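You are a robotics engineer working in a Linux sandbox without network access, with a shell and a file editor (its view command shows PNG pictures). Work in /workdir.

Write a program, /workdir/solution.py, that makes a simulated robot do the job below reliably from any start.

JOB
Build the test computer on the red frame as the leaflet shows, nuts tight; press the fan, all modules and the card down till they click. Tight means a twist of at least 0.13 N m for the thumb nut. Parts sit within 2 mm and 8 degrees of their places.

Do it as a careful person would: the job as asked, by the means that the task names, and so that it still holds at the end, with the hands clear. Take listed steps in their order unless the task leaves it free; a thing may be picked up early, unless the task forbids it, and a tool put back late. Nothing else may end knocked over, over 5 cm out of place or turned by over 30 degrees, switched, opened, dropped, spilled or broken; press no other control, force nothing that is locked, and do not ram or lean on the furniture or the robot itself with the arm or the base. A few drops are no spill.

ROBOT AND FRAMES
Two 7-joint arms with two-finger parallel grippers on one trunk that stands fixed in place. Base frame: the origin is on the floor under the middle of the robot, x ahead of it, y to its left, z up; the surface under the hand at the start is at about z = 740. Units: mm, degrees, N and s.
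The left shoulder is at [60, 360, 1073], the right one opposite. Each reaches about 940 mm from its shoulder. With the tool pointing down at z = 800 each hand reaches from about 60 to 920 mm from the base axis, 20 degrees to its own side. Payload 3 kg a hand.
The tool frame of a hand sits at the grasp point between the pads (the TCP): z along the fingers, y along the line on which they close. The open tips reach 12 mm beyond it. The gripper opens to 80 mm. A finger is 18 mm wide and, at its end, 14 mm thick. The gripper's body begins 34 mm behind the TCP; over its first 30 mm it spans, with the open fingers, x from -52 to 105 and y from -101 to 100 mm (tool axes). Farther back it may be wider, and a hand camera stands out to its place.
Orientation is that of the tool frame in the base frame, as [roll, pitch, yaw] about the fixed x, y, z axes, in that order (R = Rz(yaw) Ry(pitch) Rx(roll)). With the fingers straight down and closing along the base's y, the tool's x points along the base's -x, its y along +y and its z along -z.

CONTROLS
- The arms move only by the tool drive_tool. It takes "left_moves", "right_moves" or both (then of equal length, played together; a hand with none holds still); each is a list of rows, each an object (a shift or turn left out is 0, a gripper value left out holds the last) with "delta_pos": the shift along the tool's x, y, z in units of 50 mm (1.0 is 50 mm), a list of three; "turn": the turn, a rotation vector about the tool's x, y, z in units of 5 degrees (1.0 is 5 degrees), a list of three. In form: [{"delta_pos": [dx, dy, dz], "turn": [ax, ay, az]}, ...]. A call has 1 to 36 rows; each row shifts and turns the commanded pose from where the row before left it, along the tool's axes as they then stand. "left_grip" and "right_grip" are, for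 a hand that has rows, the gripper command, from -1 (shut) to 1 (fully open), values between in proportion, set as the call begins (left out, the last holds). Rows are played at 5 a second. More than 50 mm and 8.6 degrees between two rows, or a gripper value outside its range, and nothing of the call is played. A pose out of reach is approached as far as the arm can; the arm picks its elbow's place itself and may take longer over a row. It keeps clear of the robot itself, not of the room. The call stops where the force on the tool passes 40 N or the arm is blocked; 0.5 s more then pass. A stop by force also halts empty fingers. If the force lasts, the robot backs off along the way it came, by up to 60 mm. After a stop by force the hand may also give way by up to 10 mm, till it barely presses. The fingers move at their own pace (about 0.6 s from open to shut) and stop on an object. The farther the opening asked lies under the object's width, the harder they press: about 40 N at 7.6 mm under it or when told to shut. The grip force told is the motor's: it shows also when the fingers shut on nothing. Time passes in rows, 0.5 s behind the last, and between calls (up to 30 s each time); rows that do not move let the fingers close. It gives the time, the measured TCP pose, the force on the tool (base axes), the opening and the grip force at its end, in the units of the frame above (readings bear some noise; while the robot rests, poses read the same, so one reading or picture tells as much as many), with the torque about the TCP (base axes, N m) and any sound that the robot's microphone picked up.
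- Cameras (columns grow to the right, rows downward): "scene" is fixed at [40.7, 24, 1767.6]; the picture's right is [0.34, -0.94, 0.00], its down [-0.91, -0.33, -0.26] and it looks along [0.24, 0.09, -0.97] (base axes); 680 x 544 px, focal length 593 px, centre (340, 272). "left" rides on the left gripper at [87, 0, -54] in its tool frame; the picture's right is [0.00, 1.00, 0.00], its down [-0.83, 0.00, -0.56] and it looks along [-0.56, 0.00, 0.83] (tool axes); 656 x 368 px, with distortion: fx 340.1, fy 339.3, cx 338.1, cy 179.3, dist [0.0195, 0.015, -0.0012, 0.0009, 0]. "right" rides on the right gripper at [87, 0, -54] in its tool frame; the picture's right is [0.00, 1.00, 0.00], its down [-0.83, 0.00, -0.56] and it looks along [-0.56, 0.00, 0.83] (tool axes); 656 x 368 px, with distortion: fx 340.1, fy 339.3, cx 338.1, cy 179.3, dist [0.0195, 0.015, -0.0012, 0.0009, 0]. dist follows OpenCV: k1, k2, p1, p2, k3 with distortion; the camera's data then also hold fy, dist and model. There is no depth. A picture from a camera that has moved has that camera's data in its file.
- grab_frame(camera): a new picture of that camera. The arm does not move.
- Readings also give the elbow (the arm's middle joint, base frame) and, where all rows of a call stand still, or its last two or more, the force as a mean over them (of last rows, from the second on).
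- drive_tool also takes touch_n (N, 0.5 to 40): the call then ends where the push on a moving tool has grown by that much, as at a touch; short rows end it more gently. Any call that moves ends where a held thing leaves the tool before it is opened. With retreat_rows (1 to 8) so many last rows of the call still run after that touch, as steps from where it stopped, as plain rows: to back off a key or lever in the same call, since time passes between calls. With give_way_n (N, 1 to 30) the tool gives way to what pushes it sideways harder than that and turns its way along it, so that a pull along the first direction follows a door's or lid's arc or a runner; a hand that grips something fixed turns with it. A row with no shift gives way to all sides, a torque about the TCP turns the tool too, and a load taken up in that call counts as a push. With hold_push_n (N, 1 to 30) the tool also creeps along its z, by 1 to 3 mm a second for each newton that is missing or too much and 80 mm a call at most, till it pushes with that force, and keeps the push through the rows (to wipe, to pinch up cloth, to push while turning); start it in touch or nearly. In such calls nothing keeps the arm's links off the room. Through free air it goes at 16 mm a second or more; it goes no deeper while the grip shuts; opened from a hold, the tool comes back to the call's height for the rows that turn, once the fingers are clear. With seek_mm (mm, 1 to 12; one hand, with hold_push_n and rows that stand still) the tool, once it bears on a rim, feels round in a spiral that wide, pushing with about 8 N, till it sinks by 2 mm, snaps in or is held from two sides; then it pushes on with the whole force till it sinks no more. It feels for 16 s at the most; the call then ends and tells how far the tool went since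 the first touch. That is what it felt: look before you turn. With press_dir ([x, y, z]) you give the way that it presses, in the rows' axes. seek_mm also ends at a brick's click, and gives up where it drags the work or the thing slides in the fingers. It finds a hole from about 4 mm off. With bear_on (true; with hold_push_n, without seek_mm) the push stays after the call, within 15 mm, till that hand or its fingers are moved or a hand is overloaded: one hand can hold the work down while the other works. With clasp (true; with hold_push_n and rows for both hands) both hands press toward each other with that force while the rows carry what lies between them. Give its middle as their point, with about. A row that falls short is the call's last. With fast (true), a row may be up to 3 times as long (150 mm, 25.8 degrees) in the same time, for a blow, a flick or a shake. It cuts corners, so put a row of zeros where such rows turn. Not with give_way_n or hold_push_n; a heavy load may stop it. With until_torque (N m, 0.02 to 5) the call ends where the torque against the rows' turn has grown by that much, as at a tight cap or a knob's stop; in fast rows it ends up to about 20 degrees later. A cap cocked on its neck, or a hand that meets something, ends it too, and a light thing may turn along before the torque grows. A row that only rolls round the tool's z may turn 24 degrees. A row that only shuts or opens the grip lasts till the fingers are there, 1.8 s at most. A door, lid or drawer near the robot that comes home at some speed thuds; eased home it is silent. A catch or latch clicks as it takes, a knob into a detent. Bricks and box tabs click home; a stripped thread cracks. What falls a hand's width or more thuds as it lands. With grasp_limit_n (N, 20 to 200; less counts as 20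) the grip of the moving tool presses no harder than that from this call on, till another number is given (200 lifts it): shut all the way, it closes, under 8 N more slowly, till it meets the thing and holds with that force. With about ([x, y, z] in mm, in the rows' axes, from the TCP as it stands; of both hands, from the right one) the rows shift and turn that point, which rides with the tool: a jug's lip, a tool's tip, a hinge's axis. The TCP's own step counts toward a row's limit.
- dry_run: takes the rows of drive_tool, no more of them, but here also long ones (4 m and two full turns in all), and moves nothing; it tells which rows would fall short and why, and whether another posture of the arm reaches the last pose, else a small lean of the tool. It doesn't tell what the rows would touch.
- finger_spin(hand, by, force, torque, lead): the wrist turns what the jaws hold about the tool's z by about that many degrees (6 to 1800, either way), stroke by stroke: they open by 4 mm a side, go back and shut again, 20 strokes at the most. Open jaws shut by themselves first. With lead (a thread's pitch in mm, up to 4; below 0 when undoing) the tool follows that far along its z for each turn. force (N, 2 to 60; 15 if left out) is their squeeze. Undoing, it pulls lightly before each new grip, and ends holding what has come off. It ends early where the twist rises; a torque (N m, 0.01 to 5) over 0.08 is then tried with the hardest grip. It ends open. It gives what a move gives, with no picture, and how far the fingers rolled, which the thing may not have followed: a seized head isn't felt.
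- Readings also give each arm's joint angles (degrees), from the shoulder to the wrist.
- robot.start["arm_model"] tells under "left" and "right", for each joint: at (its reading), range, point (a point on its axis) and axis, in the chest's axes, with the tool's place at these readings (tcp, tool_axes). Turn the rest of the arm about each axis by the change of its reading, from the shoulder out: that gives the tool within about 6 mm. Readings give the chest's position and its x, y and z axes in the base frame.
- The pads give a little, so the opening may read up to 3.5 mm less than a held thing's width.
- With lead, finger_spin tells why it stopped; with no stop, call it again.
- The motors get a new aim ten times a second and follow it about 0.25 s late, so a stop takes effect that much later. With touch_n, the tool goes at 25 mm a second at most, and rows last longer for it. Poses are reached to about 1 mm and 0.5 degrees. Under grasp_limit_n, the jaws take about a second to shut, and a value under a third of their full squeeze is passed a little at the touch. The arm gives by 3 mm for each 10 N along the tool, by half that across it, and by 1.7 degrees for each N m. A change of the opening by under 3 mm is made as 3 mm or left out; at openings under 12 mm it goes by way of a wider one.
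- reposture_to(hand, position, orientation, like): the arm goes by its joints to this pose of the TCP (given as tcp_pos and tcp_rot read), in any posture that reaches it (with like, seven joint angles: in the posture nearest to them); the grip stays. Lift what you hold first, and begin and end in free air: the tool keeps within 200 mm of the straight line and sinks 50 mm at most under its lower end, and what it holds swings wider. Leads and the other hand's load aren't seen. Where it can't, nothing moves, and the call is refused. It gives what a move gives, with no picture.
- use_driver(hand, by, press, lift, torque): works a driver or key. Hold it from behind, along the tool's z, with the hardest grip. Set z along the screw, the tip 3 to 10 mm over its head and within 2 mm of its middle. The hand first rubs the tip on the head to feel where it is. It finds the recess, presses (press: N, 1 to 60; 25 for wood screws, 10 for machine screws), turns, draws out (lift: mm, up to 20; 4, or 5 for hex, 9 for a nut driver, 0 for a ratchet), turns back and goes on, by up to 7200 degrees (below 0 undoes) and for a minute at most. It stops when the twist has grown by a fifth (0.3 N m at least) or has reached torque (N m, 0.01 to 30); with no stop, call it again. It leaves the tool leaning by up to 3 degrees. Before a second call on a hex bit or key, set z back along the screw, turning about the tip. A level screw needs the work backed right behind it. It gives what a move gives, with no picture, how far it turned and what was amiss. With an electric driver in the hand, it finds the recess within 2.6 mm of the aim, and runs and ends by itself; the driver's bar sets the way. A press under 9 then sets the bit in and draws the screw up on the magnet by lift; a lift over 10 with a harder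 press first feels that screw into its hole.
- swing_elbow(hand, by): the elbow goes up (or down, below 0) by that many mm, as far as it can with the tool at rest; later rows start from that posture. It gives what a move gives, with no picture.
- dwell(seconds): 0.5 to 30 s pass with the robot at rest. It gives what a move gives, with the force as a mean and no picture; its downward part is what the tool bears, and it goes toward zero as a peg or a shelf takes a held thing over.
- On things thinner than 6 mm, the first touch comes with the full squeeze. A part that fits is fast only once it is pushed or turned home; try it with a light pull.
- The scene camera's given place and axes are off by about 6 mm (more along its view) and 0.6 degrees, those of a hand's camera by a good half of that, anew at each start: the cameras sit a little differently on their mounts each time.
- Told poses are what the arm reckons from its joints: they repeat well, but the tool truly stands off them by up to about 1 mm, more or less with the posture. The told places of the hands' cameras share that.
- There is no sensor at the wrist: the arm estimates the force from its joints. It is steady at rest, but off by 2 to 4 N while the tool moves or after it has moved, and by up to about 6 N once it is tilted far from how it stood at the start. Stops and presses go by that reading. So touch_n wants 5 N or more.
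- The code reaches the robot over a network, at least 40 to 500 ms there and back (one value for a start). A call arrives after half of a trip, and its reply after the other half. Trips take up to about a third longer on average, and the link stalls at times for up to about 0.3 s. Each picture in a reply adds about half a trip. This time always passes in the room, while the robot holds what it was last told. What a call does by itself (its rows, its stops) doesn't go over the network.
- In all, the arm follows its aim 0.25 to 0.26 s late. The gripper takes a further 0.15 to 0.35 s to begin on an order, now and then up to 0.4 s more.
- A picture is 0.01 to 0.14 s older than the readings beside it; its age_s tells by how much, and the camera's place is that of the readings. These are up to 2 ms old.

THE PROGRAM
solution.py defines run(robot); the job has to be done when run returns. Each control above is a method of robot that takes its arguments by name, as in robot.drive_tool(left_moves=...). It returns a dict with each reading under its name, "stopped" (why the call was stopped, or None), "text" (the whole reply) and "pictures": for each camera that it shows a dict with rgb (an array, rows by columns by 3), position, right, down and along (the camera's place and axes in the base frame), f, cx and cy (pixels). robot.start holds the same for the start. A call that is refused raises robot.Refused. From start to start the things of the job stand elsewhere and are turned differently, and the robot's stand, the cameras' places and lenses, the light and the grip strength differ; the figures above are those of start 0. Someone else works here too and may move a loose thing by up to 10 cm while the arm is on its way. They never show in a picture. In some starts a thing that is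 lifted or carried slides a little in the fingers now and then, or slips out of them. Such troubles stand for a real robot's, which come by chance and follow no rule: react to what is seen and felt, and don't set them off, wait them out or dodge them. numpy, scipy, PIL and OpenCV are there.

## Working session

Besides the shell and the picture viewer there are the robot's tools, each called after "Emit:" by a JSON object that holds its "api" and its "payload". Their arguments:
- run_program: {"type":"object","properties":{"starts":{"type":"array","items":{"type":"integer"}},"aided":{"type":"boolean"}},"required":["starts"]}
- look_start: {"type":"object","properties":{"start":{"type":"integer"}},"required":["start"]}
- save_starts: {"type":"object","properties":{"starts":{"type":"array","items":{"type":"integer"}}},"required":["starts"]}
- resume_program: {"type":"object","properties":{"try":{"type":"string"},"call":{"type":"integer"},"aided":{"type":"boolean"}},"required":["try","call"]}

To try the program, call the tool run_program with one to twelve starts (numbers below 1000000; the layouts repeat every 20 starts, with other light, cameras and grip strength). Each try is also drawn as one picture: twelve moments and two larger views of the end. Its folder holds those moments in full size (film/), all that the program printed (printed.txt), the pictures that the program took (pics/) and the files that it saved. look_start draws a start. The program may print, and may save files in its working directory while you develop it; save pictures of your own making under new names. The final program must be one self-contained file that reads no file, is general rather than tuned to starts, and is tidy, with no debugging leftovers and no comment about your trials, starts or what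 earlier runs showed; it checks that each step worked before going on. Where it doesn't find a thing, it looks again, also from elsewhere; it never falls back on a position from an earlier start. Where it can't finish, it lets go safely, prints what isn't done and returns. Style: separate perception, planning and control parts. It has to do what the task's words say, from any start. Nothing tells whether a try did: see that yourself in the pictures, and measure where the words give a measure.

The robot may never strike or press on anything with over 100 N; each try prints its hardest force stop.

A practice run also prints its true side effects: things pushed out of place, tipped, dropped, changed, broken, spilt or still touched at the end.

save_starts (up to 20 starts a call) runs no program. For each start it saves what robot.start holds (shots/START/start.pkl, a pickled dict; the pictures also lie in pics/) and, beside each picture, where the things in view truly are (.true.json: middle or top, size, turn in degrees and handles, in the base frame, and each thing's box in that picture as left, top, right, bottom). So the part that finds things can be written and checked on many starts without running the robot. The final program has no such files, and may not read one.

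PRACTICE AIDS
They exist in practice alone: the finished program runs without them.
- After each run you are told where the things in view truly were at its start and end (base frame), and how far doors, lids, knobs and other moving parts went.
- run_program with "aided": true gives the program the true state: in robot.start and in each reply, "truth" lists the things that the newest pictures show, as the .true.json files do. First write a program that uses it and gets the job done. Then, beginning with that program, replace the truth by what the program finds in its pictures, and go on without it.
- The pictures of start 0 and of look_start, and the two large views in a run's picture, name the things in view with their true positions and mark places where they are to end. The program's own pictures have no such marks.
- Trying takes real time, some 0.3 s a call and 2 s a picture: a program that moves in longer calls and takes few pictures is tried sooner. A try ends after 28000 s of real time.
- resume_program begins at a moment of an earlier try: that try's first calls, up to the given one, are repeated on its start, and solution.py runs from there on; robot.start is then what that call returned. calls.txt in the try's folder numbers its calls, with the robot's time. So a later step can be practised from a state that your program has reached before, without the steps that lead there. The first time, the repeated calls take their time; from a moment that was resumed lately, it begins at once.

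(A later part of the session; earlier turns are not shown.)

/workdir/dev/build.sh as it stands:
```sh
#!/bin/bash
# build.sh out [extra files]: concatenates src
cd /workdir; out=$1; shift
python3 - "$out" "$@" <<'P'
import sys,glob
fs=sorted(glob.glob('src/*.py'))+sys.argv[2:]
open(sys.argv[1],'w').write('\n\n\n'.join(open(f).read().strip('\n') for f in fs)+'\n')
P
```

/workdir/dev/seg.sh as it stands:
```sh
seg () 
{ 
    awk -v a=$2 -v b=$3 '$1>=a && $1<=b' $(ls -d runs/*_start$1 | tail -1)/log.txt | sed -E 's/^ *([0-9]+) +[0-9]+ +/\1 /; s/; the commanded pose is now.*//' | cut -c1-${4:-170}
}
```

```bash
cd /workdir; cat src/35_finding.py
```

```text
# ----------------------------------------------------------------------------
# Perception, second part: finding the frame and the parts
# ----------------------------------------------------------------------------

SEEN = 0.3  # the agreement from which a thing counts as seen
SURE = 0.5  # and that from which no better match is sought


def patches(tints, colour, bridge):
    """The outlines of a colour's patches; those less than bridge pixels apart count as one."""
    mask = (likeness(tints, colour) > 0.5).astype(np.uint8)
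    mask = cv2.morphologyEx(mask, cv2.MORPH_CLOSE, np.ones((bridge, bridge), np.uint8))
    return cv2.findContours(mask, cv2.RETR_EXTERNAL, cv2.CHAIN_APPROX_NONE)[0]


def oblongs(shot, colour, height, bridge=1):
    """The oblongs round a colour's patches, taken to lie at a height: middle, sides, and the yaw of the first side."""
    for outline in patches(tint(shot.raw), colour, bridge):
        rays = shot.rays(outline[:, 0])
        yield cv2.minAreaRect((shot.eye + rays * (height - shot.eye[2]) / rays[:, 2:])[:, :2].astype(np.float32))


def find_frame(shot):
    """The frame, if the shot shows it as a red oblong."""
    guesses = []
    for middle, sides, angle in oblongs(shot, "red", FRAME_TOP):
        if 210 < max(sides) < 360 and 160 < min(sides) < 280:
            for yaw, off in itertools.product(angle + 90 * (sides[1] > sides[0]) + np.array([0, 180]),
                                              {0, round((max(sides) - 250) / 2), round((250 - max(sides)) / 2)}):
                frame = Body(FRAME, shift(*middle, FRAME_TOP) @ turn("z", yaw) @ shift(off - 28))
                guesses.append((fit(frame, [shot], np.array([8, 8, 3, 0, 0, 3]), reaches=(14, 4, 2)), frame))
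    score, frame = max(guesses, key=lambda guess: guess[0], default=(0, None))
    return frame if score > 0.45 else None


def find_board(shot, before):
    """The board on the frame, which hides most of that, if the shot shows it as a blue square or near where it was."""
    poses, height, yaw = [before.pose], before.pose[2, 3], bearing(before.pose[:3, 0])
    poses += [placed(turn("z", wrapped(angle - yaw, 90)) @ before.pose, (*middle, height))
              for middle, sides, angle in oblongs(shot, "blue", height, 9) if 120 < min(sides) and max(sides) < 230]
    boards = [Body(BOARD, pose) for pose in poses]
    scores = [fit(board, [shot], np.array([10, 10, 0.3, 0, 0, 3]), reaches=(16, 6, 3, 2)) for board in boards]
    return boards[int(np.argmax(scores))] if max(scores) > SEEN else None


def balance_colours(lens, shots, mat):
    """Sets a camera's colour balance so that the mat is grey."""
    points = apply(mat.pose, [(x, y, -10) for x in range(-300, 360, 6) for y in range(-180, -100, 6)])
    colours = [shot.colours(shot.project(points)[None, shot.shows(points)])[0]
               for shot in shots if shot.shows(points).any()]
    lens.balance = lens.balance * 0.45 / np.median(np.concatenate(colours), 0)


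class Scene:
    """Where everything is believed to be."""

    def __init__(self):
        self.frame = self.mat = self.holders = self.leaflet = None
        self.loose, self.built = [], []
        self.missed = []  # parts that were not there at a closer look
        self.stray = None  # the part that went missing last, as it was last known
        self.dragged = set()  # the kinds of part that have come along with the board

    def lay_out(self, frame):
        self.frame = frame
        self.mat, self.holders = Body(MAT, frame.pose), Body(HOLDERS, frame.pose)
        self.leaflet = Body(leaflet_room(itertools.repeat(LEAFLET_FOOT)), frame.pose @ LEAFLET_POSE)

    @property
    def bodies(self):
        return [self.frame, self.holders, *self.built, *self.loose]

    def obstacles(self, *left_out):
        return [body for body in (self.mat, self.leaflet, *self.bodies) if body not in (None, *left_out)]

    def move_computer(self, motion, moved):
        """Lets the frame and all that is built on it follow the one body that was seen to have moved."""
        for body in (self.frame, *self.built, *self.caught):
            if body is not moved:
                body.pose = motion @ body.pose

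    def heights(self, points, bodies):
        """How high the bodies reach over and under the points, and their material there."""
        eye = np.r_[points[:, :2].mean(0), 1e6]
        rays = np.c_[points[:, :2], np.full(len(points), FRAME_TOP)] - eye
        depth, what = first_hit(bodies, eye, rays)
        return eye[2] + depth * rays[:, 2], what[:, 3]

    def drop(self, part):
        """How far a part would sink till it rests on the table, the mat or the computer."""
        cloud = part.middle + (part.cloud - part.middle) * (0.5, 0.5, 1)
        return float((cloud[:, 2] - self.heights(cloud, [self.mat, self.frame, *self.built])[0]).min())

    def nearness(self, points):
        """From 1 where the stray part was last known to be to nearly 0 far from there."""
        return 1 / (1 + (np.linalg.norm((points - self.stray.middle)[..., :2], axis=-1) / 90) ** 3)

    def trust(self, part):
        """Less than 1 for each time that a part like this one was not there at a closer look."""
        missed = [other for other in self.missed if other.kind is part.kind]
        if part.kind is CELLS:  # its empty holder passes for it from afar
            return 0.6 ** sum(np.linalg.norm(other.middle - part.middle) < 7 and abs(other.face @ part.face) > 0.9
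                              for other in missed)
        return 0.7 ** sum(other.distance(part.cloud).mean() < 1.5 for other in missed)

    def missing(self, kind, held=()):
        return KIT[kind] - sum(part.kind is kind for part in (*self.loose, *self.built, *held))

    def in_the_way(self, part):
        """Whether a loose part lies on the computer."""
        return int(part.cloud[:, 2].min() > FRAME_TOP - 2 and self.frame.distance(part.cloud).min() < 45
                   and self.stand_of(part) is None)

    def caught_in(self, board):
        """The loose parts that stick in the edge of the board, and so go where that goes."""
        return [part for part in self.loose if board.distance(part.cloud).min() < 0.8
                and np.abs(apply(inverse(board.pose), part.middle)[:2]).max() > BOARD.bounds[1, 0]]

    @property
    def caught(self):
        """The loose parts that have come along with the board and still stick in it."""
        return [part for part in self.caught_in(self.landmark) if part.kind in self.dragged] if self.dragged else []

    def stand_of(self, part):
        """The pose among the holders in which a part stands, if it does."""
        return next((stand for stand in part.kind.stands
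                     if np.linalg.norm(difference(part.pose, self.holders.pose @ stand)) < 9), None)

    def free_stand(self, kind):
        stands = [Part(kind, self.holders.pose @ stand) for stand in kind.stands]
        return min(stands, key=lambda stand: sum(overlap(stand, part) for part in self.loose)).pose

    def upright_at(self, kind, pose):
        """The pose of a part that stands upright where it lay in another."""
        part = Part(kind, shift(*Part(kind, pose).middle - kind.shape.bounds.mean(0)))
        return raised(part.pose, -self.drop(part))

    @property
    def landmark(self):
        """What shows best where the computer is."""
        return next((part for part in self.built if part.kind is BOARDS), self.frame)

    def base(self, step):
        return next((part for part in self.built if part.kind is step.base), self.frame)

    def seat(self, step):
        return self.base(step).pose @ step.seat


class TopView:
    """Shots laid together as if seen from straight above, a millimetre to the cell."""

    def __init__(self, shots, scene):
        x, y = self.x, self.y = np.meshgrid(np.arange(-520, 460.0), np.arange(-244, 220.0))
        self.points = apply(scene.mat.pose, np.stack([x, y, np.full_like(x, -2)], -1))
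        coarse = self.points[2::4, 2::4].reshape(-1, 3)
        worth = np.array([shot.worth(coarse) for shot in shots])
        best = np.where(worth.max(0) > 0, worth.argmax(0), -1).reshape(-1, x.shape[1] // 4).repeat(4, 0).repeat(4, 1)
        self.colours = np.full(self.points.shape, 0.45, np.float32)
        for number, shot in enumerate(shots):
            self.colours[best == number] = shot.colours(shot.project(self.points))[best == number]
        self.scene, self.tints = scene, tint(self.colours)

    def leaflet_feet(self):
        """For each strip behind the mat, the y up to which nothing much but the board is seen to cover the table."""
        hues, x, y = self.tints[..., :2], self.x[0], self.y[:, 0]
        wood = np.median(hues[(y > 128) & (y < 144)][:, (x > -300) & (x < 360)], (0, 1))
        covered = (np.linalg.norm(hues - wood, axis=-1) > 0.5 * np.linalg.norm(wood)).astype(np.uint8)
        for outline in patches(self.tints, "blue", 9):
            if cv2.contourArea(outline) > 3000 and y[outline[:, 0, 1].min()] < LEAFLET_FOOT - 30:
                middle, sides, angle = cv2.minAreaRect(outline)
                cv2.fillConvexPoly(covered, cv2.boxPoints((middle, np.add(sides, 12), angle)).astype(np.int32), 0)
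        rows = [(covered[:, (x >= low) & (x < high)].mean(1) > 0.4) & (y >= LEAFLET_FOOT) for low, high in LEAFLET_STRIPS]
        feet = np.pad([y[row].min(initial=y[-1]) for row in rows], 1, "edge")
        return np.maximum(np.min([feet[:-2], feet[1:-1] - 8, feet[2:]], 0), LEAFLET_FOOT)

    def cue(self, name):
        """From 0 to 1 for each cell, with what the known things account for left out."""
        darkest = self.colours.min(-1)
        if name == "bright":
            cue, materials = np.clip((darkest - 0.3) / 0.6, 0, 1), ("white", "metal", "steel")
        elif name == "dark":
            cue, materials = np.clip((0.4 - self.tints[..., 2]) / 0.2, 0, 1), ("black", "dark", "grey")
        elif name == "hub":
            return self.cue("bright") * np.minimum(2 * cv2.blur(self.cue("dark"), (41, 41)), 1) ** 2
        elif name == "ribbed":
            cue, materials = np.clip(np.abs(darkest - cv2.blur(darkest, (5, 5))) / 0.1, 0, 1), MATERIAL_NAMES
        else:
            cue, materials = likeness(self.tints, name).astype(np.float32) ** 2, (name,)
        heights, expected = self.scene.heights(self.points[2::4, 2::4].reshape(-1, 3), self.scene.obstacles(self.scene.mat))
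        known = np.isin(expected, [MATERIAL_NAMES.index(material) for material in (*materials, "hole")])
        known &= heights > FRAME_TOP - 10
        known = cv2.dilate(known.reshape(-1, cue.shape[1] // 4).astype(np.uint8), np.ones((3, 3), np.uint8))
        return np.where(known.repeat(4, 0).repeat(4, 1), np.minimum(cue, np.median(cue)), cue)

    def spots(self, kind, count):
        """The places that stand out from all sides as this kind of part would, each with its strength."""
        cue, step = self.cue(kind.cue), max(kind.spot // 8, 1)
        cue, spot = cv2.blur(cue, (step, step))[::step, ::step], kind.spot // step
        if step > 1:
            cue = np.minimum(2 * cv2.blur(cue, (3, 3)), 1)
        disc = cv2.getStructuringElement(cv2.MORPH_ELLIPSE, (2 * spot + 1,) * 2).astype(np.float32)
        inner = cv2.filter2D(cue, -1, disc / disc.sum())
        beside = np.sort([np.roll(inner, np.round(2.2 * spot * np.array([np.cos(phase), np.sin(phase)])).astype(int), (0, 1))
                          for phase in np.radians(np.arange(0, 360, 36))], 0)
        response = inner - beside[-4:].mean(0)
        peaks = (response >= cv2.dilate(response, disc.astype(np.uint8))) & (response > 0.04)
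        order = np.argsort(-response[peaks])[:count]
        return zip(self.points[::step, ::step][peaks][order], response[peaks][order] / response.max())


def best_shots(shots, point, radius, count=2, screens=()):
    """The shots that show most of what lies round a point, where no screen stands well in front of it."""
    ring, worth = point + radius * np.array([(0, 0, 0), (1, 0, 0), (-1, 0, 0), (0, 1, 0), (0, -1, 0)]), []
    for shot in shots:
        behind = (1 - first_hit(screens, shot.eye, ring - shot.eye)[0]) * np.linalg.norm(ring - shot.eye, axis=1)
        shown = shot.shows(ring) & (behind < 25)
        worth.append(shot.worth(ring) @ shown * shown.sum())
    return [shots[i] for i in np.argsort(np.negative(worth))[:count] if worth[i] > 0]


def guesses_at(kind, point, eye, scene):
    """A part at rest in each of its stances and yaws, with its middle on the ray from the eye to a point."""
    guesses, slant = [], (point - eye) / (point - eye)[2]
    for orientation in kind.orientations():
        part = Part(kind, placed(orientation, point - apply(orientation, kind.shape.bounds.mean(0))))
        part.pose = shift(*-scene.drop(part) * slant) @ part.pose
        guesses.append(part)
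    return guesses


def best_guess(guesses, shots, others, reach, tries=3):
    """Fits the likeliest guesses, each known to within reach mm, and returns the best with its agreement."""
    shot = shots[0]
    pixels = int(np.clip(reach * shot.focal[0] / np.linalg.norm(guesses[0].middle - shot.eye), 9, 40))
    scores = [Trace(shot, guess, [*others, *shot.riders]).sweep(pixels) for guess in guesses]
    fitted = []
    for i in np.argsort(scores)[::-1][:tries]:
        part = Part(guesses[i].kind, guesses[i].pose)
        small = part.shape.radius < 20
        freedom = np.array([reach, reach, 2, 3, 3, 10] if small else [reach, reach, 5, 8, 8, 8])
        fit(part, shots[:1], freedom * (1, 1, 0.1, 0.1, 0.1, 1), others, (pixels, 6))
        fitted.append((fit(part, shots, freedom, others, (6, 4, 3, 2)), part))
    return max(fitted, key=lambda entry: entry[0])


def level(part, scene):
    """Puts a processor, a cell or a round part that nearly rests flat exactly so, and tells whether it does.

    A round part is given the spin in which its y axis is level.
    """
    if part.kind in (PROCESSORS, CELLS):
        flat = Part(part.kind, laid_flat(part))
        sinking = scene.drop(flat)
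        flat.pose = raised(flat.pose, -sinking)
        unpropped = room(flat.cloud + 6 * UP, scene.obstacles(part)) > 4
        if part.slope > (28 if unpropped else 5) or abs(sinking) > 2.5 + 1.5 * unpropped:
            return False
        part.pose = flat.pose
        return True
    if not part.kind.round:
        return False
    axis = part.upturned[:3, 2]
    tilt = angle_between(axis, UP)
    stance = min((0, 45, 90, 180), key=lambda angle: abs(angle - tilt))
    yaw = turn("z", bearing(axis if 12 < tilt < 168 else part.pose[:3, 1]) - 90 * (not 12 < tilt < 168))
    flat = Part(part.kind, placed(yaw @ turn("y", stance), part.pose[:3, 3]))
    if abs(tilt - stance) < 12 and abs(scene.drop(flat)) < 3.5:
        part.pose = raised(flat.pose, -scene.drop(flat))
        return True
    part.pose = placed(turn("z", bearing(axis)) @ turn("y", tilt), part.pose[:3, 3])
    return False


def settled(part, scene):
    """The pose into which a part falls that is let go nearly upright, upside down or on its side."""
    axis = part.upturned[:3, 2]
    if scene.stand_of(part) is not None:
        return part.pose
    if abs(axis[2]) > 0.7:
        pose = aligning(axis, UP * axis[2]) @ part.upturned
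    else:
        pose = turn("z", bearing(axis)) @ turn("y", 90) if part.kind.round else part.pose
    pose = placed(pose, part.pose[:3, 3])
    return raised(pose, -scene.drop(Part(part.kind, pose)))


def laid_flat(part):
    """The pose into which a part turns about its middle once it has lost what it leans on."""
    flat = part.kind.thin or part.kind is PROCESSORS
    axis = part.face if flat else max(part.pose[:3, :3].T, key=lambda axis: abs(axis[2]))
    return shift(*part.middle) @ aligning(axis, UP if axis[2] > 0 else -UP) @ shift(*-part.middle) @ part.pose


def overlap(a, b):
    """Whether two bodies take up much the same room."""
    return min(a.distance(b.middle[None])[0], b.distance(a.middle[None])[0]) < 1


def evidence(part, shots, others):
    """How well the shots show a part, each by itself, as they may disagree by a millimetre or two."""
    return np.mean([fit(Part(part.kind, part.pose), [shot], np.array([2, 2, 0.5, 2, 2, 3]), others, (6, 3, 2))
                    for shot in shots])


def accounted_for(part, known):
    """Whether what looks like a part is one that is known already, or something on top of its like."""
    return any(overlap(part, other) or other.kind is part.kind and
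               np.linalg.norm((part.middle - other.middle)[:2]) < min(part.shape.radius, 11) + 2 for other in known)


def find_parts(kind, count, shots, view, scene, doubted):
    """Up to count parts of a kind that the shots show and that the scene does not hold, or no longer for doubt."""
    found, known = [], [*scene.loose, *scene.built]
    strayed = scene.stray is not None and scene.stray.kind is kind
    screens = scene.bodies if strayed else ()
    for stand in kind.stands:
        part = Part(kind, scene.holders.pose @ stand)
        near = best_shots(shots, part.middle, kind.spot, 3)
        if near and not accounted_for(part, known):
            fit(part, near, np.array([2, 2, 1, 2, 2, 2]), scene.bodies, (5, 3, 2))
            part.score = min((1.15 if strayed else 1.7) * evidence(part, near, scene.bodies), 1)
            found.append(part)
    if strayed or sum(part.score > SEEN + 0.25 for part in found) < count:
        for point, strength in view.spots(kind, 2 * count + 3):
            near = best_shots(shots, point, 0.6 * kind.shape.radius, 2, screens)
            if near:
                part = best_guess(guesses_at(kind, point, near[0].eye, scene), near, scene.bodies, 6 + kind.spot / 4)[1]
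                part.score = evidence(part, near, scene.bodies) * (0.7 + 0.3 * strength)
                found.append(part)
    if strayed and not kind.round:
        found += Dragnet(shots, scene).find()
    for guess in (guess for guess in doubted if strayed and guess.kind is kind):
        near = best_shots(shots, guess.middle, kind.spot, 2, screens)
        if near:
            part = best_guess([guess], near, scene.bodies, 4)[1]
            part.score = 0.9 * evidence(part, near, scene.bodies)
            found.append(part)
    found = [part for part in found if part.score > (0.6 * SEEN if strayed and kind.thin else SEEN)]
    for part in found:
        part.score *= scene.trust(part)
        part.score *= 0.8 + 0.2 * scene.nearness(part.middle) if strayed else 1
    parts = []
    for part in sorted(found, key=lambda part: -part.score):
        if not accounted_for(part, known + parts):
            level(part, scene)
            if strayed and not kind.round:
                part.shots = best_shots(shots, part.middle, 0.6 * kind.shape.radius, 2, screens)
                part.pose = named_as_before(part, scene.stray.pose, part.shots)
            parts.append(part)
    return parts[:count]
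```

```bash
cd /workdir; cat src/80_job.py src/70_handling.py
```

```text
# ----------------------------------------------------------------------------
# The job
# ----------------------------------------------------------------------------

class Builder:
    def __init__(self, robot):
        readings = dict(robot.start)
        self.arms = [Arm(robot, side, readings) for side in ("right", "left")]
        self.scene = Scene()
        navigator = Navigator(self.scene, self.arms)
        self.pilot, self.planner = Pilot(navigator), Planner(navigator)
        self.slider = Slider(self.planner)
        self.surveyor, self.handler = Surveyor(self.pilot), Handler(self.pilot, self.planner)
        self.fitter = Fitter(self.handler, self.surveyor)

    def build(self):
        steps = list(STEPS)
        try:
            self.surveyor.survey()
            while steps:
                self.do(steps[0])
                steps.pop(0)
        except Trouble as trouble:
            print(f"Stopped: {trouble}. Not put in: {', '.join(step.kind.name for step in steps)}.")
        self.finish()

    def do(self, step):
        """Goes on with a step, whatever happens on the way, till its part is in or the tries are used up."""
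        self.planner.failed, cause = [], None
        for attempt in range(16):
            try:
                self.recover(cause)
                cause = None
                if self.advance(step, attempt):
                    return
            except Trouble as trouble:
                cause = trouble
        raise cause or Trouble(f"the {step.kind.name} could not be brought to its seat")

    def advance(self, step, attempt):
        """Takes the next actions toward a step, and tells whether they finished it."""
        if self.fitter.placed is None:
            arm = next((arm for arm in self.arms if arm.held), None) or self.fetch(step, attempt)
            if arm is None:
                return False
            if arm.held.kind is not step.kind or not self.fitter.put(arm, step):
                if not self.handler.examine(arm):
                    self.handler.put_back(arm)
                    self.surveyor.find_computer()
                return False
        self.fitter.secure(step)
        return True

    def fetch(self, step, attempt):
        """Takes a part for a step, and returns the arm that holds it ready, or None if it had to be set down first.

        A part that the other hand could only take far off its middle is stood in its holder, to be taken anew.
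        """
        part, plan = self.choose(step, attempt)
        if plan is None:
            self.dislodge(step)
        if step.kind is BOARDS and plan.rest is None:
            self.fitter.preview(plan.arm, plan.grip, step)
        if not self.handler.take(part, plan):
            return None
        if plan.rest is not None:
            self.handler.set_down(plan.arm, plan.rest)
            return None
        if plan.meeting is not None:
            self.handler.hand_over(plan.arm, plan.meeting, plan.second)
            if plan.second.grip.pinch.cost <= 3:
                return plan.second.arm
            self.handler.put_back(plan.second.arm)
            return None
        return plan.arm

    def choose(self, step, attempt):
        """The part to take next, and the plan for it; a caught one goes first, before it works its way farther in."""
        for part in self.scene.caught:
            plan = self.planner.drawing_out(part) if attempt < 3 or part.kind is step.kind else Plan(np.inf)
            if plan.arm:
                return part, plan
        part, plan = self.best_option(step)
        if plan is None or part.score < SURE:
            self.surveyor.search(step.kind, 30 * (attempt % 4))
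            part, plan = self.best_option(step)
        return part, plan

    def dislodge(self, step):
        """Slides a part that cannot be taken as it lies; one that cannot be slid either is doubted, and sought anew."""
        parts = sorted((part for part in self.scene.loose if part.kind is step.kind), key=lambda part: -part.score)
        for part in parts:
            slide = self.slider.slide(part, step) if part.score > SURE - 0.08 else None
            if slide is not None:
                self.slider.tried.append((part.middle, unit(slide.way)))
                self.handler.slide(part, slide)
                raise Lost("has been slid aside", Part(part.kind, slide.rest), part.middle)
        self.scene.loose = [part for part in self.scene.loose if part not in parts]
        self.scene.missed += parts
        message = "is out of reach where it lies"
        raise Lost(message, parts[0]) if parts else Trouble(f"no {step.kind.name} is in sight")

    def best_option(self, step):
        seat, best = self.scene.seat(step)[:3, 3], (np.inf, None, None)
        parts = [part for part in self.scene.loose if part.kind is step.kind]
        for part in sorted(parts, key=lambda part: (-self.scene.in_the_way(part), part.tilt > 20,
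                                                    np.linalg.norm(part.middle - seat))):
            plan = self.planner.plan(part, step)
            cost = plan.cost + 20 * (part.score < SURE) - 50 * self.scene.in_the_way(part)
            best = min(best, (cost, part, plan), key=lambda entry: entry[0])
            if best[0] < 4:
                break
        return best[1:]

    def recover(self, trouble):
        """Looks again at what a trouble has put in doubt."""
        for arm in self.arms:
            if trouble and arm.held:
                self.handler.watch(arm)
        if isinstance(trouble, Astray):
            self.surveyor.find_computer()
        if isinstance(trouble, Lost):
            self.surveyor.retrace(trouble)

    def finish(self):
        """Puts back what is still held, and takes the hands away."""
        for arm in self.arms:
            try:
                if self.fitter.placed is not None and arm is self.fitter.arm:
                    self.fitter.release(arm)
                elif arm.held:
                    self.handler.put_back(arm)
                self.pilot.park(arm)
            except Trouble as trouble:
                print(f"The {arm.side} hand is not clear: {trouble}.")


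def run(robot):
    Builder(robot).build()
# ----------------------------------------------------------------------------
# Control, third part: taking a part, setting it down and handing it over
# ----------------------------------------------------------------------------

class Handler:
    def __init__(self, pilot, planner):
        self.pilot, self.planner, self.scene = pilot, planner, planner.scene

    def take(self, part, plan):
        """Picks a part up, unless a near look shows that the plan no longer suits it; tells whether it did."""
        arm, grip, expected = plan.arm, plan.grip, part.pose
        cost = self.planner.taking(arm, part, grip)[0]
        try:
            self.pilot.go(arm, backed(part.pose @ grip.pose, HOVER), plan.opening)
            self.confirm(part, arm.look(), True)
            if (np.linalg.norm(difference(part.pose, expected)) > 10
                    or self.planner.taking(arm, part, grip)[0] > cost + 2):
                return False
            self.approach(arm, part, backed(part.pose @ grip.pose, 14))
            self.confirm(part, arm.look(), False)
            self.close_on(arm, part, grip)
            if part in self.scene.caught:
                self.draw_out(arm, plan.opening)
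        except Trouble as trouble:
            self.planner.failed.append((arm, expected @ grip.pose))
            if isinstance(trouble, Lost):
                self.scene.loose.remove(part)
                self.scene.missed.append(trouble.part)
            raise
        self.scene.loose.remove(part)
        arm.move(raised(arm.pose, 22), stride=5, touch_n=25)
        return True

    def other(self, arm):
        return next(other for other in self.planner.arms if other is not arm)

    def draw_out(self, arm, opening):
        """Frees the held part from the board's edge by a long, steady pull, while the other hand holds the frame."""
        other, start, board = self.other(arm), arm.pose, self.scene.landmark.pose
        ways = np.r_[board[:3, :2].T, -board[:3, :2].T]
        way, free = ways[np.argmax(ways @ (apply(start, arm.held.middle) - board[:3, 3]))], False
        hold = min((backed(self.scene.frame.pose @ HANDLE.pose @ flip, HANDLE.depth) for flip in yaws(180)),
                   key=lambda tool: self.planner.strain(other, tool))
        with contextlib.suppress(Trouble):
            self.pilot.travel(other, raised(hold, HOVER), 2 * HANDLE.width)
            other.move(hold, touch_n=10)
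            other.set_gap(0)
            free = HANDLE.feels_right(other.gap) and arm.haul(way, (18, 26), 28)
        if free:
            arm.home = settled(Part(arm.held.kind, arm.pose @ arm.held.pose), self.scene)
            self.scene.dragged.discard(arm.held.kind)
        else:
            if arm.held:
                arm.move(start, stride=3)
            arm.let_go(opening)
            arm.move(raised(arm.pose, HOVER))
        other.set_gap(2 * HANDLE.width)
        self.pilot.park(other)
        if not free:
            raise Trouble("a part stays caught in the board")

    def confirm(self, part, shot, anew):
        before = Part(part.kind, part.pose)
        if not relocate(part, shot, self.scene, anew):
            raise Lost("is not where it was seen", before)
        part.score = max(part.score, SURE + 0.01)

    @staticmethod
    def approach(arm, part, tool):
        """Comes nearer to a part, feeling for anything in the way."""
        try:
            arm.move(tool, touch_n=10)
        except Trouble as trouble:
            if arm.short:
                raise
            arm.move(backed(arm.pose, 25))
            raise Lost("could not be come near", part) from trouble

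    def close_on(self, arm, part, grip):
        """Comes the last bit, feeling for anything in the way, and shuts the fingers on a part."""
        goal, opening = part.pose @ grip.pose, arm.gap
        if np.linalg.norm(difference(backed(goal, 14), arm.pose)) > 1.5:
            self.approach(arm, part, backed(goal, 12))
        if arm.glide(goal, stride=3, touch_n=8):
            arm.settle(goal, 0.5)
            if grip.pinch.low and grip.lift:
                arm.glide(raised(goal, -grip.lift), stride=1, touch_n=6)
        elif np.linalg.norm(difference(goal, arm.pose)[:3]) < 2.5:
            arm.glide(backed(arm.pose, 0.7))
        else:
            arm.move(backed(arm.pose, 25))
            raise Lost("has something in its way", part)
        part.shots = []
        arm.set_gap(0)
        if arm.gap > grip.pinch.width + 1.5:  # the fingertips may have caught the holder
            arm.set_gap(opening)
            arm.glide(raised(arm.pose, 2))
            arm.set_gap(0)
        if not grip.pinch.feels_right(arm.gap):
            arm.set_gap(opening)
            arm.move(backed(arm.pose, 25))
            raise Lost("was missed by the fingers", part)
        arm.held, arm.pinch = Part(part.kind, pinched(inverse(arm.pose) @ part.pose, grip.pinch)), grip.pinch
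        arm.home, arm.idle = part.pose, arm.reading("force")
        arm.firm, arm.examined, arm.clicked = True, False, False

    @staticmethod
    def watch(arm):
        """A shot that shows the held part, whose pose in the hand is corrected by it."""
        shot, before = arm.look(), arm.held.cloud
        view = shot.seen_from(shot.tool)
        seen = refit_held(arm.held, view)
        if arm.gap < SHUT and not (seen and arm.pinch.feels_right(0)):
            arm.lose()
        arm.firm &= seen or arm.pinch.feels_right(arm.gap)
        if edge_on(arm.held) and arm.held.kind is not CELLS:
            arm.firm &= np.abs(arm.held.cloud - before).max() < 2 and (arm.examined or ends_show(arm.held, view))
        shot.riders.append(Body(arm.held.shape, shot.tool @ arm.held.pose))
        return shot

    def examine(self, arm):
        """The other hand's camera looks at a part that is held edge on; tells whether that has cleared up a doubt."""
        if not edge_on(arm.held):
            return False
        other, before, firm = self.other(arm), arm.held.cloud, arm.firm
        self.pilot.go(arm, placed(DOWN, (430, -50 * arm.inward, CARRYING_HEIGHT + 100)))
        self.pilot.travel(other, aimed(other, apply(arm.pose, arm.held.middle), 260, -34, 90 * other.inward))
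        shot = other.look()
        shot.riders += hand_bodies(arm.pose, arm.gap)
        view = shot.seen_from(arm.pose)
        seek_held(arm.held, view, 0)
        seen = seen_in(view, arm.held, []) > SEEN - 0.05
        self.watch(arm)
        arm.firm, arm.examined = seen, np.abs(arm.held.cloud - before).max() < 2
        return seen and not (firm and arm.examined)

    def set_down(self, arm, rest):
        """Lets the held part go where it touches the mat in this pose."""
        self.pilot.go(arm, raised(rest @ arm.grip.pose, 25))
        self.watch(arm)
        if arm.glide(raised(rest @ arm.grip.pose, 8), stride=4, touch_n=8):
            arm.touch_down(10, 6)
        arm.relieve()
        part = Part(arm.held.kind, arm.pose @ arm.held.pose)
        arm.let_go(arm.grip.openings[1])
        part.pose = settled(part, self.scene)
        self.scene.loose.append(part)
        arm.move(raised(arm.pose, 25), stride=10)

    def slide(self, part, slide):
        """Lays the shut fingertips on a part and draws it along; where it has gone remains to be seen."""
        arm = slide.arm
        self.pilot.go(arm, raised(slide.tool, HOVER), 0)
        self.scene.loose.remove(part)
        if arm.glide(raised(slide.tool, 8), touch_n=8):
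            arm.touch_down(14, 5)
            arm.drive([{}] * 5 + arm.rows_to(shift(*slide.way) @ arm.pose, 4), hold_push_n=6, touch_n=18,
                      press_dir=(-UP @ arm.pose[:3, :3]).tolist())
        arm.glide(raised(arm.pose, HOVER), stride=15, touch_n=25)

    def put_back(self, arm):
        """Sets the held part down where it came from, or else wherever it can be as it is held."""
        rest = self.planner.way_back(arm)
        if rest is None:
            raise Trouble(f"there is no place to set the {arm.held.kind.name} down")
        self.planner.failed.append((arm, arm.home @ arm.grip.pose))
        self.set_down(arm, rest)

    def hand_over(self, giver, meeting, second):
        """The other hand takes the held part in the air."""
        taker, grip = second.arm, second.grip
        self.pilot.go(giver, meeting @ giver.grip.pose)
        self.watch(giver)
        part, shots = Part(giver.held.kind, giver.pose @ giver.held.pose), []
        self.pilot.travel(taker, backed(part.pose @ grip.pose, 2 * HOVER), second.opening)
        for back, leeway in ((HOVER, 4), (14, 1.5)):
            taker.move(backed(part.pose @ grip.pose, back), touch_n=12)
            shots.append(taker.look())
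            if fit(part, shots, np.full(6, leeway), hand_bodies(giver.pose, giver.gap), (12, 5, 3, 2)) < SEEN - 0.1:
                taker.move(backed(taker.pose, 2 * HOVER - back))
                raise Trouble(f"the {part.kind.name} is not seen in the other hand")
        self.close_on(taker, part, grip)
        taker.home = self.scene.free_stand(part.kind) if part.kind.stands else self.scene.upright_at(part.kind, giver.home)
        giver.let_go(giver.grip.openings[1])
        giver.move(backed(giver.pose, 20), stride=8)
        giver.move(backed(giver.pose, 2 * HOVER - 20))
        self.pilot.park(giver)
```

```bash
cd /workdir; cat dev/tools.py | head -60; cat /tmp/t_c.py; . dev/seg.sh; awk '$1>=20 && $1<=48' runs/063_start614/calls.txt | cut -c1-120 | head -40
```

```text
import sys,os,subprocess,glob,pickle,json,time
sys.path.insert(0,'/workdir/dev')
subprocess.run(['/workdir/dev/build.sh','/tmp/sol.py']);sys.path.insert(0,'/tmp')
from sol import *
import sol
from geo import load_pic
from mont import mont
np.set_printoptions(precision=2,suppress=True,linewidth=170)
def draw(shot,bodies,others=(),zoom=3,pad=15,reach=2,box_=None):
    T=[Trace(shot,b,list(others)+list(bodies)+shot.riders) for b in bodies]
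    px=np.concatenate([shot.project(apply(t.body.pose,t.local)) for t in T]) if T else np.zeros((0,2))
    if box_ is None:
        if len(px): lo=np.maximum(px.min(0)-pad,0).astype(int);hi=np.minimum(px.max(0)+pad,shot.size).astype(int)
        else: lo,hi=np.zeros(2,int),shot.size
    else: lo,hi=np.array(box_[:2]),np.array(box_[2:])
    if isinstance(zoom,tuple): zoom=min(zoom[0]/(hi-lo)[0],zoom[1]/(hi-lo)[1])
    im=(np.clip(shot.raw*shot.lens.balance,0,1)**0.75*255).astype('uint8')[lo[1]:hi[1],lo[0]:hi[0]]
    im=cv2.resize(im,None,fx=zoom,fy=zoom,interpolation=cv2.INTER_CUBIC)
    for t in T:
        if not len(t.local): continue
        t.search(reach);e=t.errors()[0];p=(shot.project(apply(t.body.pose,t.local))-lo+0.5)*zoom-0.5
        for q,ee,w,wo in zip(p,e,t.weight,t.worth):
            good=abs(ee)<1 and w>0.3*wo
            cv2.circle(im,(int(round(q[0])),int(round(q[1]))),1,(0,255,0) if good else (255,0,255),-1 if wo>0.5 else 1)
    return im
def ba_shots(pk,keys=None):
    C=pickle.load(open(pk,'rb'));out={};L=Lens()
    for k,c in C.items():
        out[k]=Shot(dict(rgb=c.rgb,position=c.p,down=c.R[1],along=c.R[2],f=c.K[0,0],fy=c.K[1,1],cx=c.K[0,2],cy=c.K[1,2],dist=c.dist),L)
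        out[k].riders=[Body(Shape(box((-200,200),(23.5,60),(90,91),'hole',False)),out[k].pose)]
    return out
def refine(body,shots,others=(),rounds=3,reach=3,names=None,sig=1.0):
    """fits every face of every solid; prints the results"""
    S=body.shape;n=len(S.low);lo0,hi0=S.low.copy(),S.high.copy()
    for it in range(rounds):
        T=[Trace(s,body,list(others)+s.riders) for s in shots];[t.search(reach if it<rounds-1 else 2) for t in T]
        A=[];E=[];W=[]
        for t in T:
            if not len(t.local): continue
            e,g,P=t.errors();g=g@body.pose[:3,:3];i=t.source[:,0].astype(int);f=t.source[:,1:4]
            J=np.zeros((len(e),n,2,3));r=np.arange(len(e));J[r,i,0]=g*(1-f);J[r,i,1]=g*f
            A.append(J.reshape(len(e),-1));E.append(e);W.append(t.weight)
        A,E,W=np.concatenate(A),np.concatenate(E),np.concatenate(W)
        cur=np.stack([S.low-lo0,S.high-hi0],1).ravel();x=np.zeros(n*6)
        for sc in (3,2,1,0.8):
            w=W/(1+((E-A@x)/sc)**2)**2/0.64;H=(A.T*w)@A+np.eye(n*6)/sig**2
            x=np.linalg.solve(H,(A.T*w)@E-cur/sig**2)
        x=x.reshape(n,2,3);S.low=S.low+x[:,0];S.high=S.high+x[:,1]
    sd=np.sqrt(np.diag(np.linalg.inv(H))).reshape(n,2,3)
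    for i in range(n):
        if S.traced[i]:
            print(' ',i,MATERIAL_NAMES[S.material[i]],'  '.join('(%s)'%','.join('%.1f%s'%(v[i,a],'?' if sd[i,k,a]>0.25 else '') for k,v in enumerate((S.low,S.high))) for a in range(3)))
    res=S.low,S.high;S.low,S.high=lo0,hi0
    return res
MOUNT=frame_from([-0.8262,0,-0.5635],[-0.5635,0,0.8262],[86.5,0,-53.7])
def shot_of(f,lens,gap=80):
    s=Shot(load_pic(f),lens);s.tool=s.told@inverse(MOUNT);s.riders=[Body(fingers(gap),s.tool)];s.name=f.split('/')[-1][:-4];return s
def balance(lens,shots,frame):
    pts=apply(frame.pose,[(u,v,-10) for u in np.arange(-150,200,10.) for v in (-125,-115,-105)])
    cs=[]
import sys;sys.path.insert(0,'/workdir/dev')
from fall import *
from tools import shot_at
r='062_start602';d='/workdir/runs/'+r;sc,pl=setup(r,10)
grabs=[int(l.split()[0]) for l in open(d+'/calls.txt') if l.strip().endswith('grab_frame')]
refs=[int(l.split()[0]) for l in open(d+'/log.txt') if 'REFUSED' in l]
def num(g):
    c=g
    while c-sum(x<c for x in refs)!=g or c in refs: c+=1
    return c
cell=[p for p in sc.loose if p.kind is CELLS][0];sc.loose.remove(cell);sc.missed.append(Part(CELLS,shift(1,2,0)@cell.pose))
sc.stray=Part(CELLS,shift(524,-269,749.6)@turn('x',90)@shift(z=-10));shots=[]
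for a,b in ((514,520),(520,525),(525,533)):
    shots+=[shot_at(r,num(g)) for g in grabs if a<num(g)<=b];take_stock(shots,sc,[],CELLS)
    print(len(shots),[(p.middle.round(),round(p.tilt),round(p.score,2)) for p in sc.loose if p.kind is CELLS])
20 31.6 s grab_frame
21 64.2 s reposture_to
22 67.8 s reposture_to
23 69.0 s drive_tool
24 69.2 s grab_frame
25 71.8 s drive_tool
26 74.2 s reposture_to
27 75.7 s drive_tool
28 75.9 s grab_frame
29 78.2 s reposture_to
30 78.4 s grab_frame
31 83.2 s reposture_to
32 85.9 s reposture_to
33 87.1 s drive_tool
34 87.3 s grab_frame
35 91.7 s drive_tool
36 94.6 s reposture_to
37 94.8 s grab_frame
38 97.7 s reposture_to
39 98.0 s grab_frame
40 100.0 s reposture_to
41 100.1 s grab_frame
42 104.4 s reposture_to
43 107.9 s reposture_to
44 108.0 s grab_frame
45 110.4 s reposture_to
46 110.5 s grab_frame
47 113.2 s reposture_to
48 113.4 s grab_frame
```

```bash
cd /workdir; cat src/36_strays.py; sed -n 1,60p src/25_parts.py
```

```text
# ----------------------------------------------------------------------------
# Perception, third part: finding a part that has fallen, whatever its pose
# ----------------------------------------------------------------------------

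class Clues:
    """What a shot says for or against each material at half its resolution, beyond what the scene accounts for."""

    def __init__(self, shot, scene):
        self.shot, self.focal, self.half = shot, shot.focal[0] / 2, shot.size // 8 * 2
        u, v = np.meshgrid(*[np.arange(-half, half) / self.focal for half in self.half])
        self.rays = np.stack([u, v, np.ones_like(u)], -1) @ shot.pose[:3, :3].T
        pixels = shot.project(shot.eye + 100 * self.rays)
        tints = tint(shot.colours(pixels))
        bodies = [scene.mat, *scene.bodies, scene.leaflet, *shot.riders]
        self.depth, what = (np.reshape(values, (*self.half[::-1], -1)).repeat(2, 0).repeat(2, 1)
                            for values in first_hit(bodies, shot.eye, self.rays[::2, ::2].reshape(-1, 3)))
        self.points = shot.eye + self.rays * np.minimum(self.depth, 1e4)
        ground = apply(inverse(scene.mat.pose), self.points)[..., :2]
        telling = shot.inside(pixels) & (what[..., 0] <= len(scene.bodies)) & ((ground > TABLE[0]) & (ground < TABLE[1])).all(-1)
        likes, explained = [likeness(tints, material) for material in MATERIAL_NAMES], np.zeros(u.shape)
        for on_mat, material in itertools.product((False, True), range(len(likes))):
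            where, like = ((what[..., 0] == 0) == on_mat) & (what[..., 3] == material), likes[material]
            if on_mat and (where & telling).any():
                like = self.like_ground(tints, np.median(tints[where & telling], 0))
            explained = np.maximum(explained, like * cv2.dilate(where.astype(np.uint8), np.ones((3, 3), np.uint8)))
        self.gains = ((np.array(likes) - explained - 0.1) * telling).astype(np.float32)
        self.gains[:, [0, -1]] = self.gains[:, :, [0, -1]] = 0

    @staticmethod
    def like_ground(tints, usual):
        """How well tints suit the mat or the table, which may be in the shade but are not much brighter."""
        light = np.log(tints[..., 2] / usual[2] + 0.01)
        off = (((tints - usual)[..., :2] / 0.12) ** 2).sum(-1) + (np.maximum(light - 0.12, 0) / 0.15) ** 2
        return (1 - np.clip(-light - 0.15, 0, 0.5)) / (1 + off)

    def support(self, points, normals, materials):
        """How much the shot gains from each of many poses of a part, given by the points of its skin."""
        local = apply(inverse(self.shot.pose), points)
        facing = np.maximum(-(normals * unit(points - self.shot.eye)).sum(-1), 0)
        cells = local[..., :2] * self.focal / np.maximum(local[..., 2:], 1) + self.half + 0.5
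        u, v = np.moveaxis(np.clip(cells, 0, 2 * self.half - 1).astype(int), -1, 0)
        materials = np.where((materials == WHITE) & (normals[..., 2] > 0.7), LIT, materials)
        return 4 * (facing * self.gains[materials, v, u] * (local[..., 2] < self.depth[v, u, 0] + 5)).mean(-1)


class Dragnet:
    """Tries thousands of poses of a fallen part wherever the shots show something new, and improves the best."""

    def __init__(self, shots, scene):
        self.scene, self.kind, self.clues = scene, scene.stray.kind, [Clues(shot, scene) for shot in shots]
        self.random = np.random.default_rng(0)
        self.corner = scene.mat.pose[:2, 3] - (300, 600)
        grid = np.stack(np.meshgrid(np.arange(0, 600, 2.5), np.arange(0, 1200, 2.5), indexing="ij"), -1)
        heights, materials = (values.reshape(grid.shape[:2]) for values in
                              scene.heights(grid.reshape(-1, 2) + self.corner, [scene.mat, *scene.bodies]))
        self.floor = cv2.erode(np.where(materials == HOLE, np.minimum(heights, FRAME_TOP - 10), heights), np.ones((2, 2)))
        self.ground = cv2.dilate(heights, np.ones((3, 3)))

    def over(self, heights, points):
        """How high points lie over a map of heights."""
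        cells = np.clip(((points[..., :2] - self.corner) / 2.5 + 0.5).astype(int), 0, np.array(heights.shape) - 1)
        return points[..., 2] - heights[cells[..., 0], cells[..., 1]]

    def worth(self, turns, middles):
        """How well the shots bear poses out, less what it counts against them to cut into things or to hover."""
        points, normals, materials = self.kind.shape.skin
        points, normals = points @ turns.transpose(0, 2, 1) + middles[:, None], normals @ turns.transpose(0, 2, 1)
        return (sum(clues.support(points, normals, materials) for clues in self.clues) / len(self.clues)
                - np.clip(-self.over(self.floor, points) / 3 - 0.3, 0, 1).mean(1)
                - np.clip(self.over(self.ground, points).min(1) - 2, 0, 30) / 30)

    def cast(self, count):
        """Random turns and middles, each with a point of the part's skin where a shot has that material to spare."""
        points, _, materials = self.kind.shape.skin
        stances = self.random.choice([stance[:3, :3] for stance, _ in self.kind.stances], count)
        tilts = self.random.normal(size=(count, 3)) * (1, 1, 0) * self.random.choice([0, 10, 25, 70], (count, 1))
        turns = (Rotation.from_euler("z", self.random.uniform(0, 360, (count, 1)), degrees=True)
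                 * Rotation.from_rotvec(tilts, degrees=True)).as_matrix() @ stances
        middles, anchors = np.zeros((count, 3)), self.random.integers(len(points), size=count)
        for (number, clues), material in itertools.product(enumerate(self.clues), np.unique(materials)):
            rows = np.flatnonzero((np.arange(count) % len(self.clues) == number) & (materials[anchors] == material))
            odds = (np.maximum(cv2.blur(clues.gains[material], (2, 2)), 0.01) ** 3 * self.scene.nearness(clues.points)).ravel()
            cells = self.random.choice(len(odds), len(rows), p=odds / odds.sum())
            rays, cloud = clues.rays.reshape(-1, 3)[cells], points @ turns[rows].transpose(0, 2, 1)
            middle = clues.points.reshape(-1, 3)[cells] - cloud[np.arange(len(rows)), anchors[rows]]
            for _ in range(2):
                rise = -np.quantile(self.over(self.floor, cloud + middle[:, None]), 0.03, axis=1, keepdims=True)
                middle += rays * rise / np.minimum(rays[:, 2:], -0.3)
            middles[rows] = middle
        return turns, middles

    def catch(self):
        """The likeliest poses, each unlike the others."""
        (turns, middles), shape = self.cast(6000), self.kind.shape
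        worth = self.worth(turns, middles)
        for kept, rounds, stride in ((400, 4, 0.16), (120, 8, 0.1), (40, 16, 0.05), (10, 24, 0.025)):
            order = np.argsort(-worth * self.scene.nearness(middles) ** 0.2)
            sorts = np.c_[middles / (4 + shape.radius / 4), 2 * turns[:, 2], 2 * np.abs(turns[:, :2] @ self.kind.along)]
            best = order[np.sort(np.unique(np.round(sorts[order]), axis=0, return_index=True)[1])[:kept]]
            turns, middles, worth, kept = turns[best], middles[best], worth[best], len(best)
            for _ in range(rounds):
                steps = self.random.normal(size=(5 * kept, 6)) * stride * (self.random.random((5 * kept, 6)) < 0.5)
                tried = (Rotation.from_rotvec(steps[:, 3:]).as_matrix() @ turns.repeat(5, 0),
                         middles.repeat(5, 0) + steps[:, :3] * (10 + shape.radius / 2))
                values = self.worth(*tried)
                rows = values.reshape(kept, 5).argmax(1) + 5 * np.arange(kept)
                better = values[rows] > worth
                turns[better], middles[better], worth[better] = (new[rows[better]] for new in (*tried, values))
        poses = np.tile(np.eye(4), (len(worth), 1, 1))
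        poses[:, :3, :3], poses[:, :3, 3] = turns, middles - turns @ shape.bounds.mean(0)
        return poses[worth > 0]

    def find(self):
        """Parts at the likeliest poses, fitted to the edges in the shots and scored by them."""
        found, others = [], self.scene.bodies
        for pose in self.catch():
            part = Part(self.kind, pose)
            near = best_shots([clues.shot for clues in self.clues], part.middle, 0.6 * part.shape.radius, 3, others)
            if near and not (self.kind is BOARDS and part.tilt > 60):
                fit(part, near, np.array([4, 4, 4, 8, 8, 8]), others, (12, 6, 4, 3, 2))
                part.score = evidence(part, near, others)
                found.append(part)
        return found


def labelled_side_up(fan, shots):
    """The fan's pose, turned over if the shots show the label of its hub on the side where it should not be."""
    ring, votes = np.array([turn("z", angle)[:3, 0] for angle in range(0, 360, 30)]), 0
    for shot in shots:
        facing = fan.pose[:3, 2] @ unit(shot.eye - fan.middle)
        hub, rim = (apply(fan.pose, radius * ring + 15 * (facing > 0) * Z) for radius in (4, 23))
        if abs(facing) > 0.3 and shot.shows(hub).all():
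            hub, rim = (np.median(shot.colours(shot.project(points)[None])) for points in (hub, rim))
            votes += facing if hub > 1.8 * rim else -facing
    return fan.pose @ shift(z=15) @ turn("y", 180) if votes < 0 else fan.pose


def named_as_before(part, before, shots):
    """Of the poses in which a part looks the same, that which is nearest to the one it had; print tells the drive's top."""
    if part.kind is CELLS:
        return spun_like(part, before)
    pose = labelled_side_up(part, shots) if part.kind is FANS else part.pose
    if part.kind is DRIVES:
        bands = [apply(pose, [(0, y, z) for y in range(-34, 35) for z in range(low, low + 6)]) for low in (53, 11)]
        top, bottom = (sum(shot.colours(shot.project(band)[None]).mean() for shot in shots) for band in bands)
        if part.tilt > 135 or part.tilt > 45 and bottom > top:
            pose = pose @ shift(z=70) @ turn("y", 180)
    return min((pose @ twin for twin in yaws(part.kind.stances[0][1])),
               key=lambda pose: np.linalg.norm(difference(pose, before)[3:]))
# The parts, each in the axes that it has in the finished computer: x toward the drive's
# slot, y toward the memory modules, z up.
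CORNERS = [(-1, 1), (1, 1), (-1, -1), (1, -1)]
HOLES = [(78.0 * i, 78.0 * j) for i, j in CORNERS]


def at_corners(half, solid):
    return [piece for i, j in CORNERS for piece in solid(half * i, half * j)]


# The frame's origin lies on its top, in the middle of the four studs.
FRAME = Shape(
    box((-96.65, 152.65), 94.65, (-4.5, 0), "red"),
    at_corners(78, lambda x, y: cylinder(x, y, 2, (0, 10.5), "hole", False) + cylinder(x, y, 1.8, (10.5, 20), "metal")),
    socket(130, 0, 7.4, 53.5, (0, 16), "black"))
SPACER = Shape(cylinder(0, 0, 6, 6, "white"), cylinder(0, 0, 2.1, 6.02, "hole"))
NUT = Shape(cylinder(0, 0, 10, (-5, 5), "gold"), cylinder(0, 0, 5, (-10, -5), "gold"),
            cylinder(0, 0, 2.0, (-10.02, 5.02), "hole"))
BOARD = Shape(
    box(85, 85, (-1.6, 0), "blue"),
    at_corners(78, lambda x, y: cylinder(x, y, 4.7, (-0.1, 0.02), "ring") + cylinder(x, y, 2.3, (-0.1, 0.04), "hole")),
    box(68, around(64, 3.8), (0, 7.3), "gold"), box(68, around(44, 3.8), (0, 7.3), "gold"),
    box((-85, -63), (6, 32), (0, 26), "metal"), box((-85, -63), (-20, 4), (0, 22), "metal"),
    box((-85, -63), (-41, -23), (0, 28), "metal"),
    box(around(-10, 17), around(-6, 17), (0, 2.4), "white"),
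    box((-31, -29), around(-6, 21.2), (0, 5.7), "black"), box((9, 11), around(-6, 21.2), (0, 5.7), "black"),
    [piece for x in ((-29, -22), (2, 9)) for y in ((-27.2, -25.2), (13.2, 15.2))
     for piece in box(x, y, (0, 5.7), "black", False)],
    cylinder(-42, -6, 1.6, (0, 16.5), "gold"), cylinder(22, -6, 1.6, (0, 16.5), "gold"),
    [piece for y in range(-18, 23, 10)
     for piece in cylinder(42, y, 3, (0, 7.2), "black", False) + cylinder(42, y, 2.9, (7.2, 7.4), "metal")],
    box((54, 74), (-8, 12), (0, 0.8), "black"), box((-50, -42), (22, 30), (0, 0.8), "black"),
    box((-55, -45), (-57, -47), (0, 0.8), "black"), box((4, 12), (-52, -44), (0, 0.8), "black"),
    socket(-24, -44, 12.3, 3.8, (0, 7.4), "black"), socket(52, -42, 26, 6.1, (0, 10), "metal"),
    socket(-15, -72, 28, 3.4, (0, 7), "black"))
PROCESSOR = Shape(box(18.9, 18.9, (0, 1.6), "green"), box(15.7, 15.7, (1.6, 4.7), "metal"))
SINK = Shape(
    box(25, 25, (0, 24), "metal"), box(39, 7, (0, 2.7), "metal"),
    cylinder(-32, 0, 2.3, (-0.02, 2.72), "hole"), cylinder(32, 0, 2.3, (-0.02, 2.72), "hole"),
    at_corners(20, lambda x, y: box(around(x, 4), around(y, 4), (23.5, 24.05), "white")
               + cylinder(x, y, 1.6, (24, 31), "metal", False)))
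FAN = Shape(box(25, 25, (0, 15), "black"), cylinder(0, 0, 7.5, (14, 15.02), "white"),
            at_corners(20, lambda x, y: cylinder(x, y, 1.9, (-0.02, 15.02), "hole")))
CELL = Shape([(np.array([[-10, -1.6, 0], [10, 1.6, 20]], float), 1, MATERIAL_NAMES.index("steel"), True)])
MEMORY = Shape(box(63, 2.8, (8, 31.5), "green"), box(66.5, 0.7, (0, 31), "green"), box(66.52, 0.72, (-0.02, 6), "gold"))
DRIVE = Shape(box(3.5, 50, (0, 70), "dark"), box(3.52, 42.5, (22.5, 49), "white"))
POWER = Shape(box(26, 0.8, (17.5, 40), "gold"), box(26, 5, (8, 17.5), "white"), box(23, 3.5, (0, 8), "white"),
              [piece for x in (-16, 0, 16) for piece in box(around(x, 5), 5.4, (22, 34.5), "black")])
CARD = Shape(box(42, 0.9, (7, 52), "red"), box(25, 0.9, (0, 7), "gold"),
             box((-42, -22), 7, (32, 48), "metal"), box(7.8, 2, (20, 35.6), "black"))

# The work mat with what is fixed on it, in the axes of the frame as that stands on it at first.
MAT = Shape(box((-322, 378), (-190, 120), (-18, -10), "grey"), box(1500, 1500, (-80, -18), "hole", False))
HOLDERS = Shape(
    socket(208, 35, 6.3, 70, (-10, 5), "grey"), socket(254, 35, 6.3, 70, (-10, 5), "grey"),
    socket(310, 40, 6.8, 53.3, (-10, 5), "grey"), socket(353, -10, 4.7, 13.2, (-10, 0.7), "grey"),
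    socket(253, -87, 45.3, 4.1, (-10, 6), "grey"), socket(266, -153, 29.2, 8.2, (-10, 5.4), "grey"),
    [piece for x in (-180, -280) for piece in box(around(x, 3), (-38, 82), (-10, -3), "grey", False)],
    box(around(-282, 12), around(-135, 12), (-10, -3), "grey", False), cylinder(367, 110, 6, (-10, -7), "metal", False))
TABLE = np.array([(-520, -238), (438, 220)])  # the part of the table where things may lie
```

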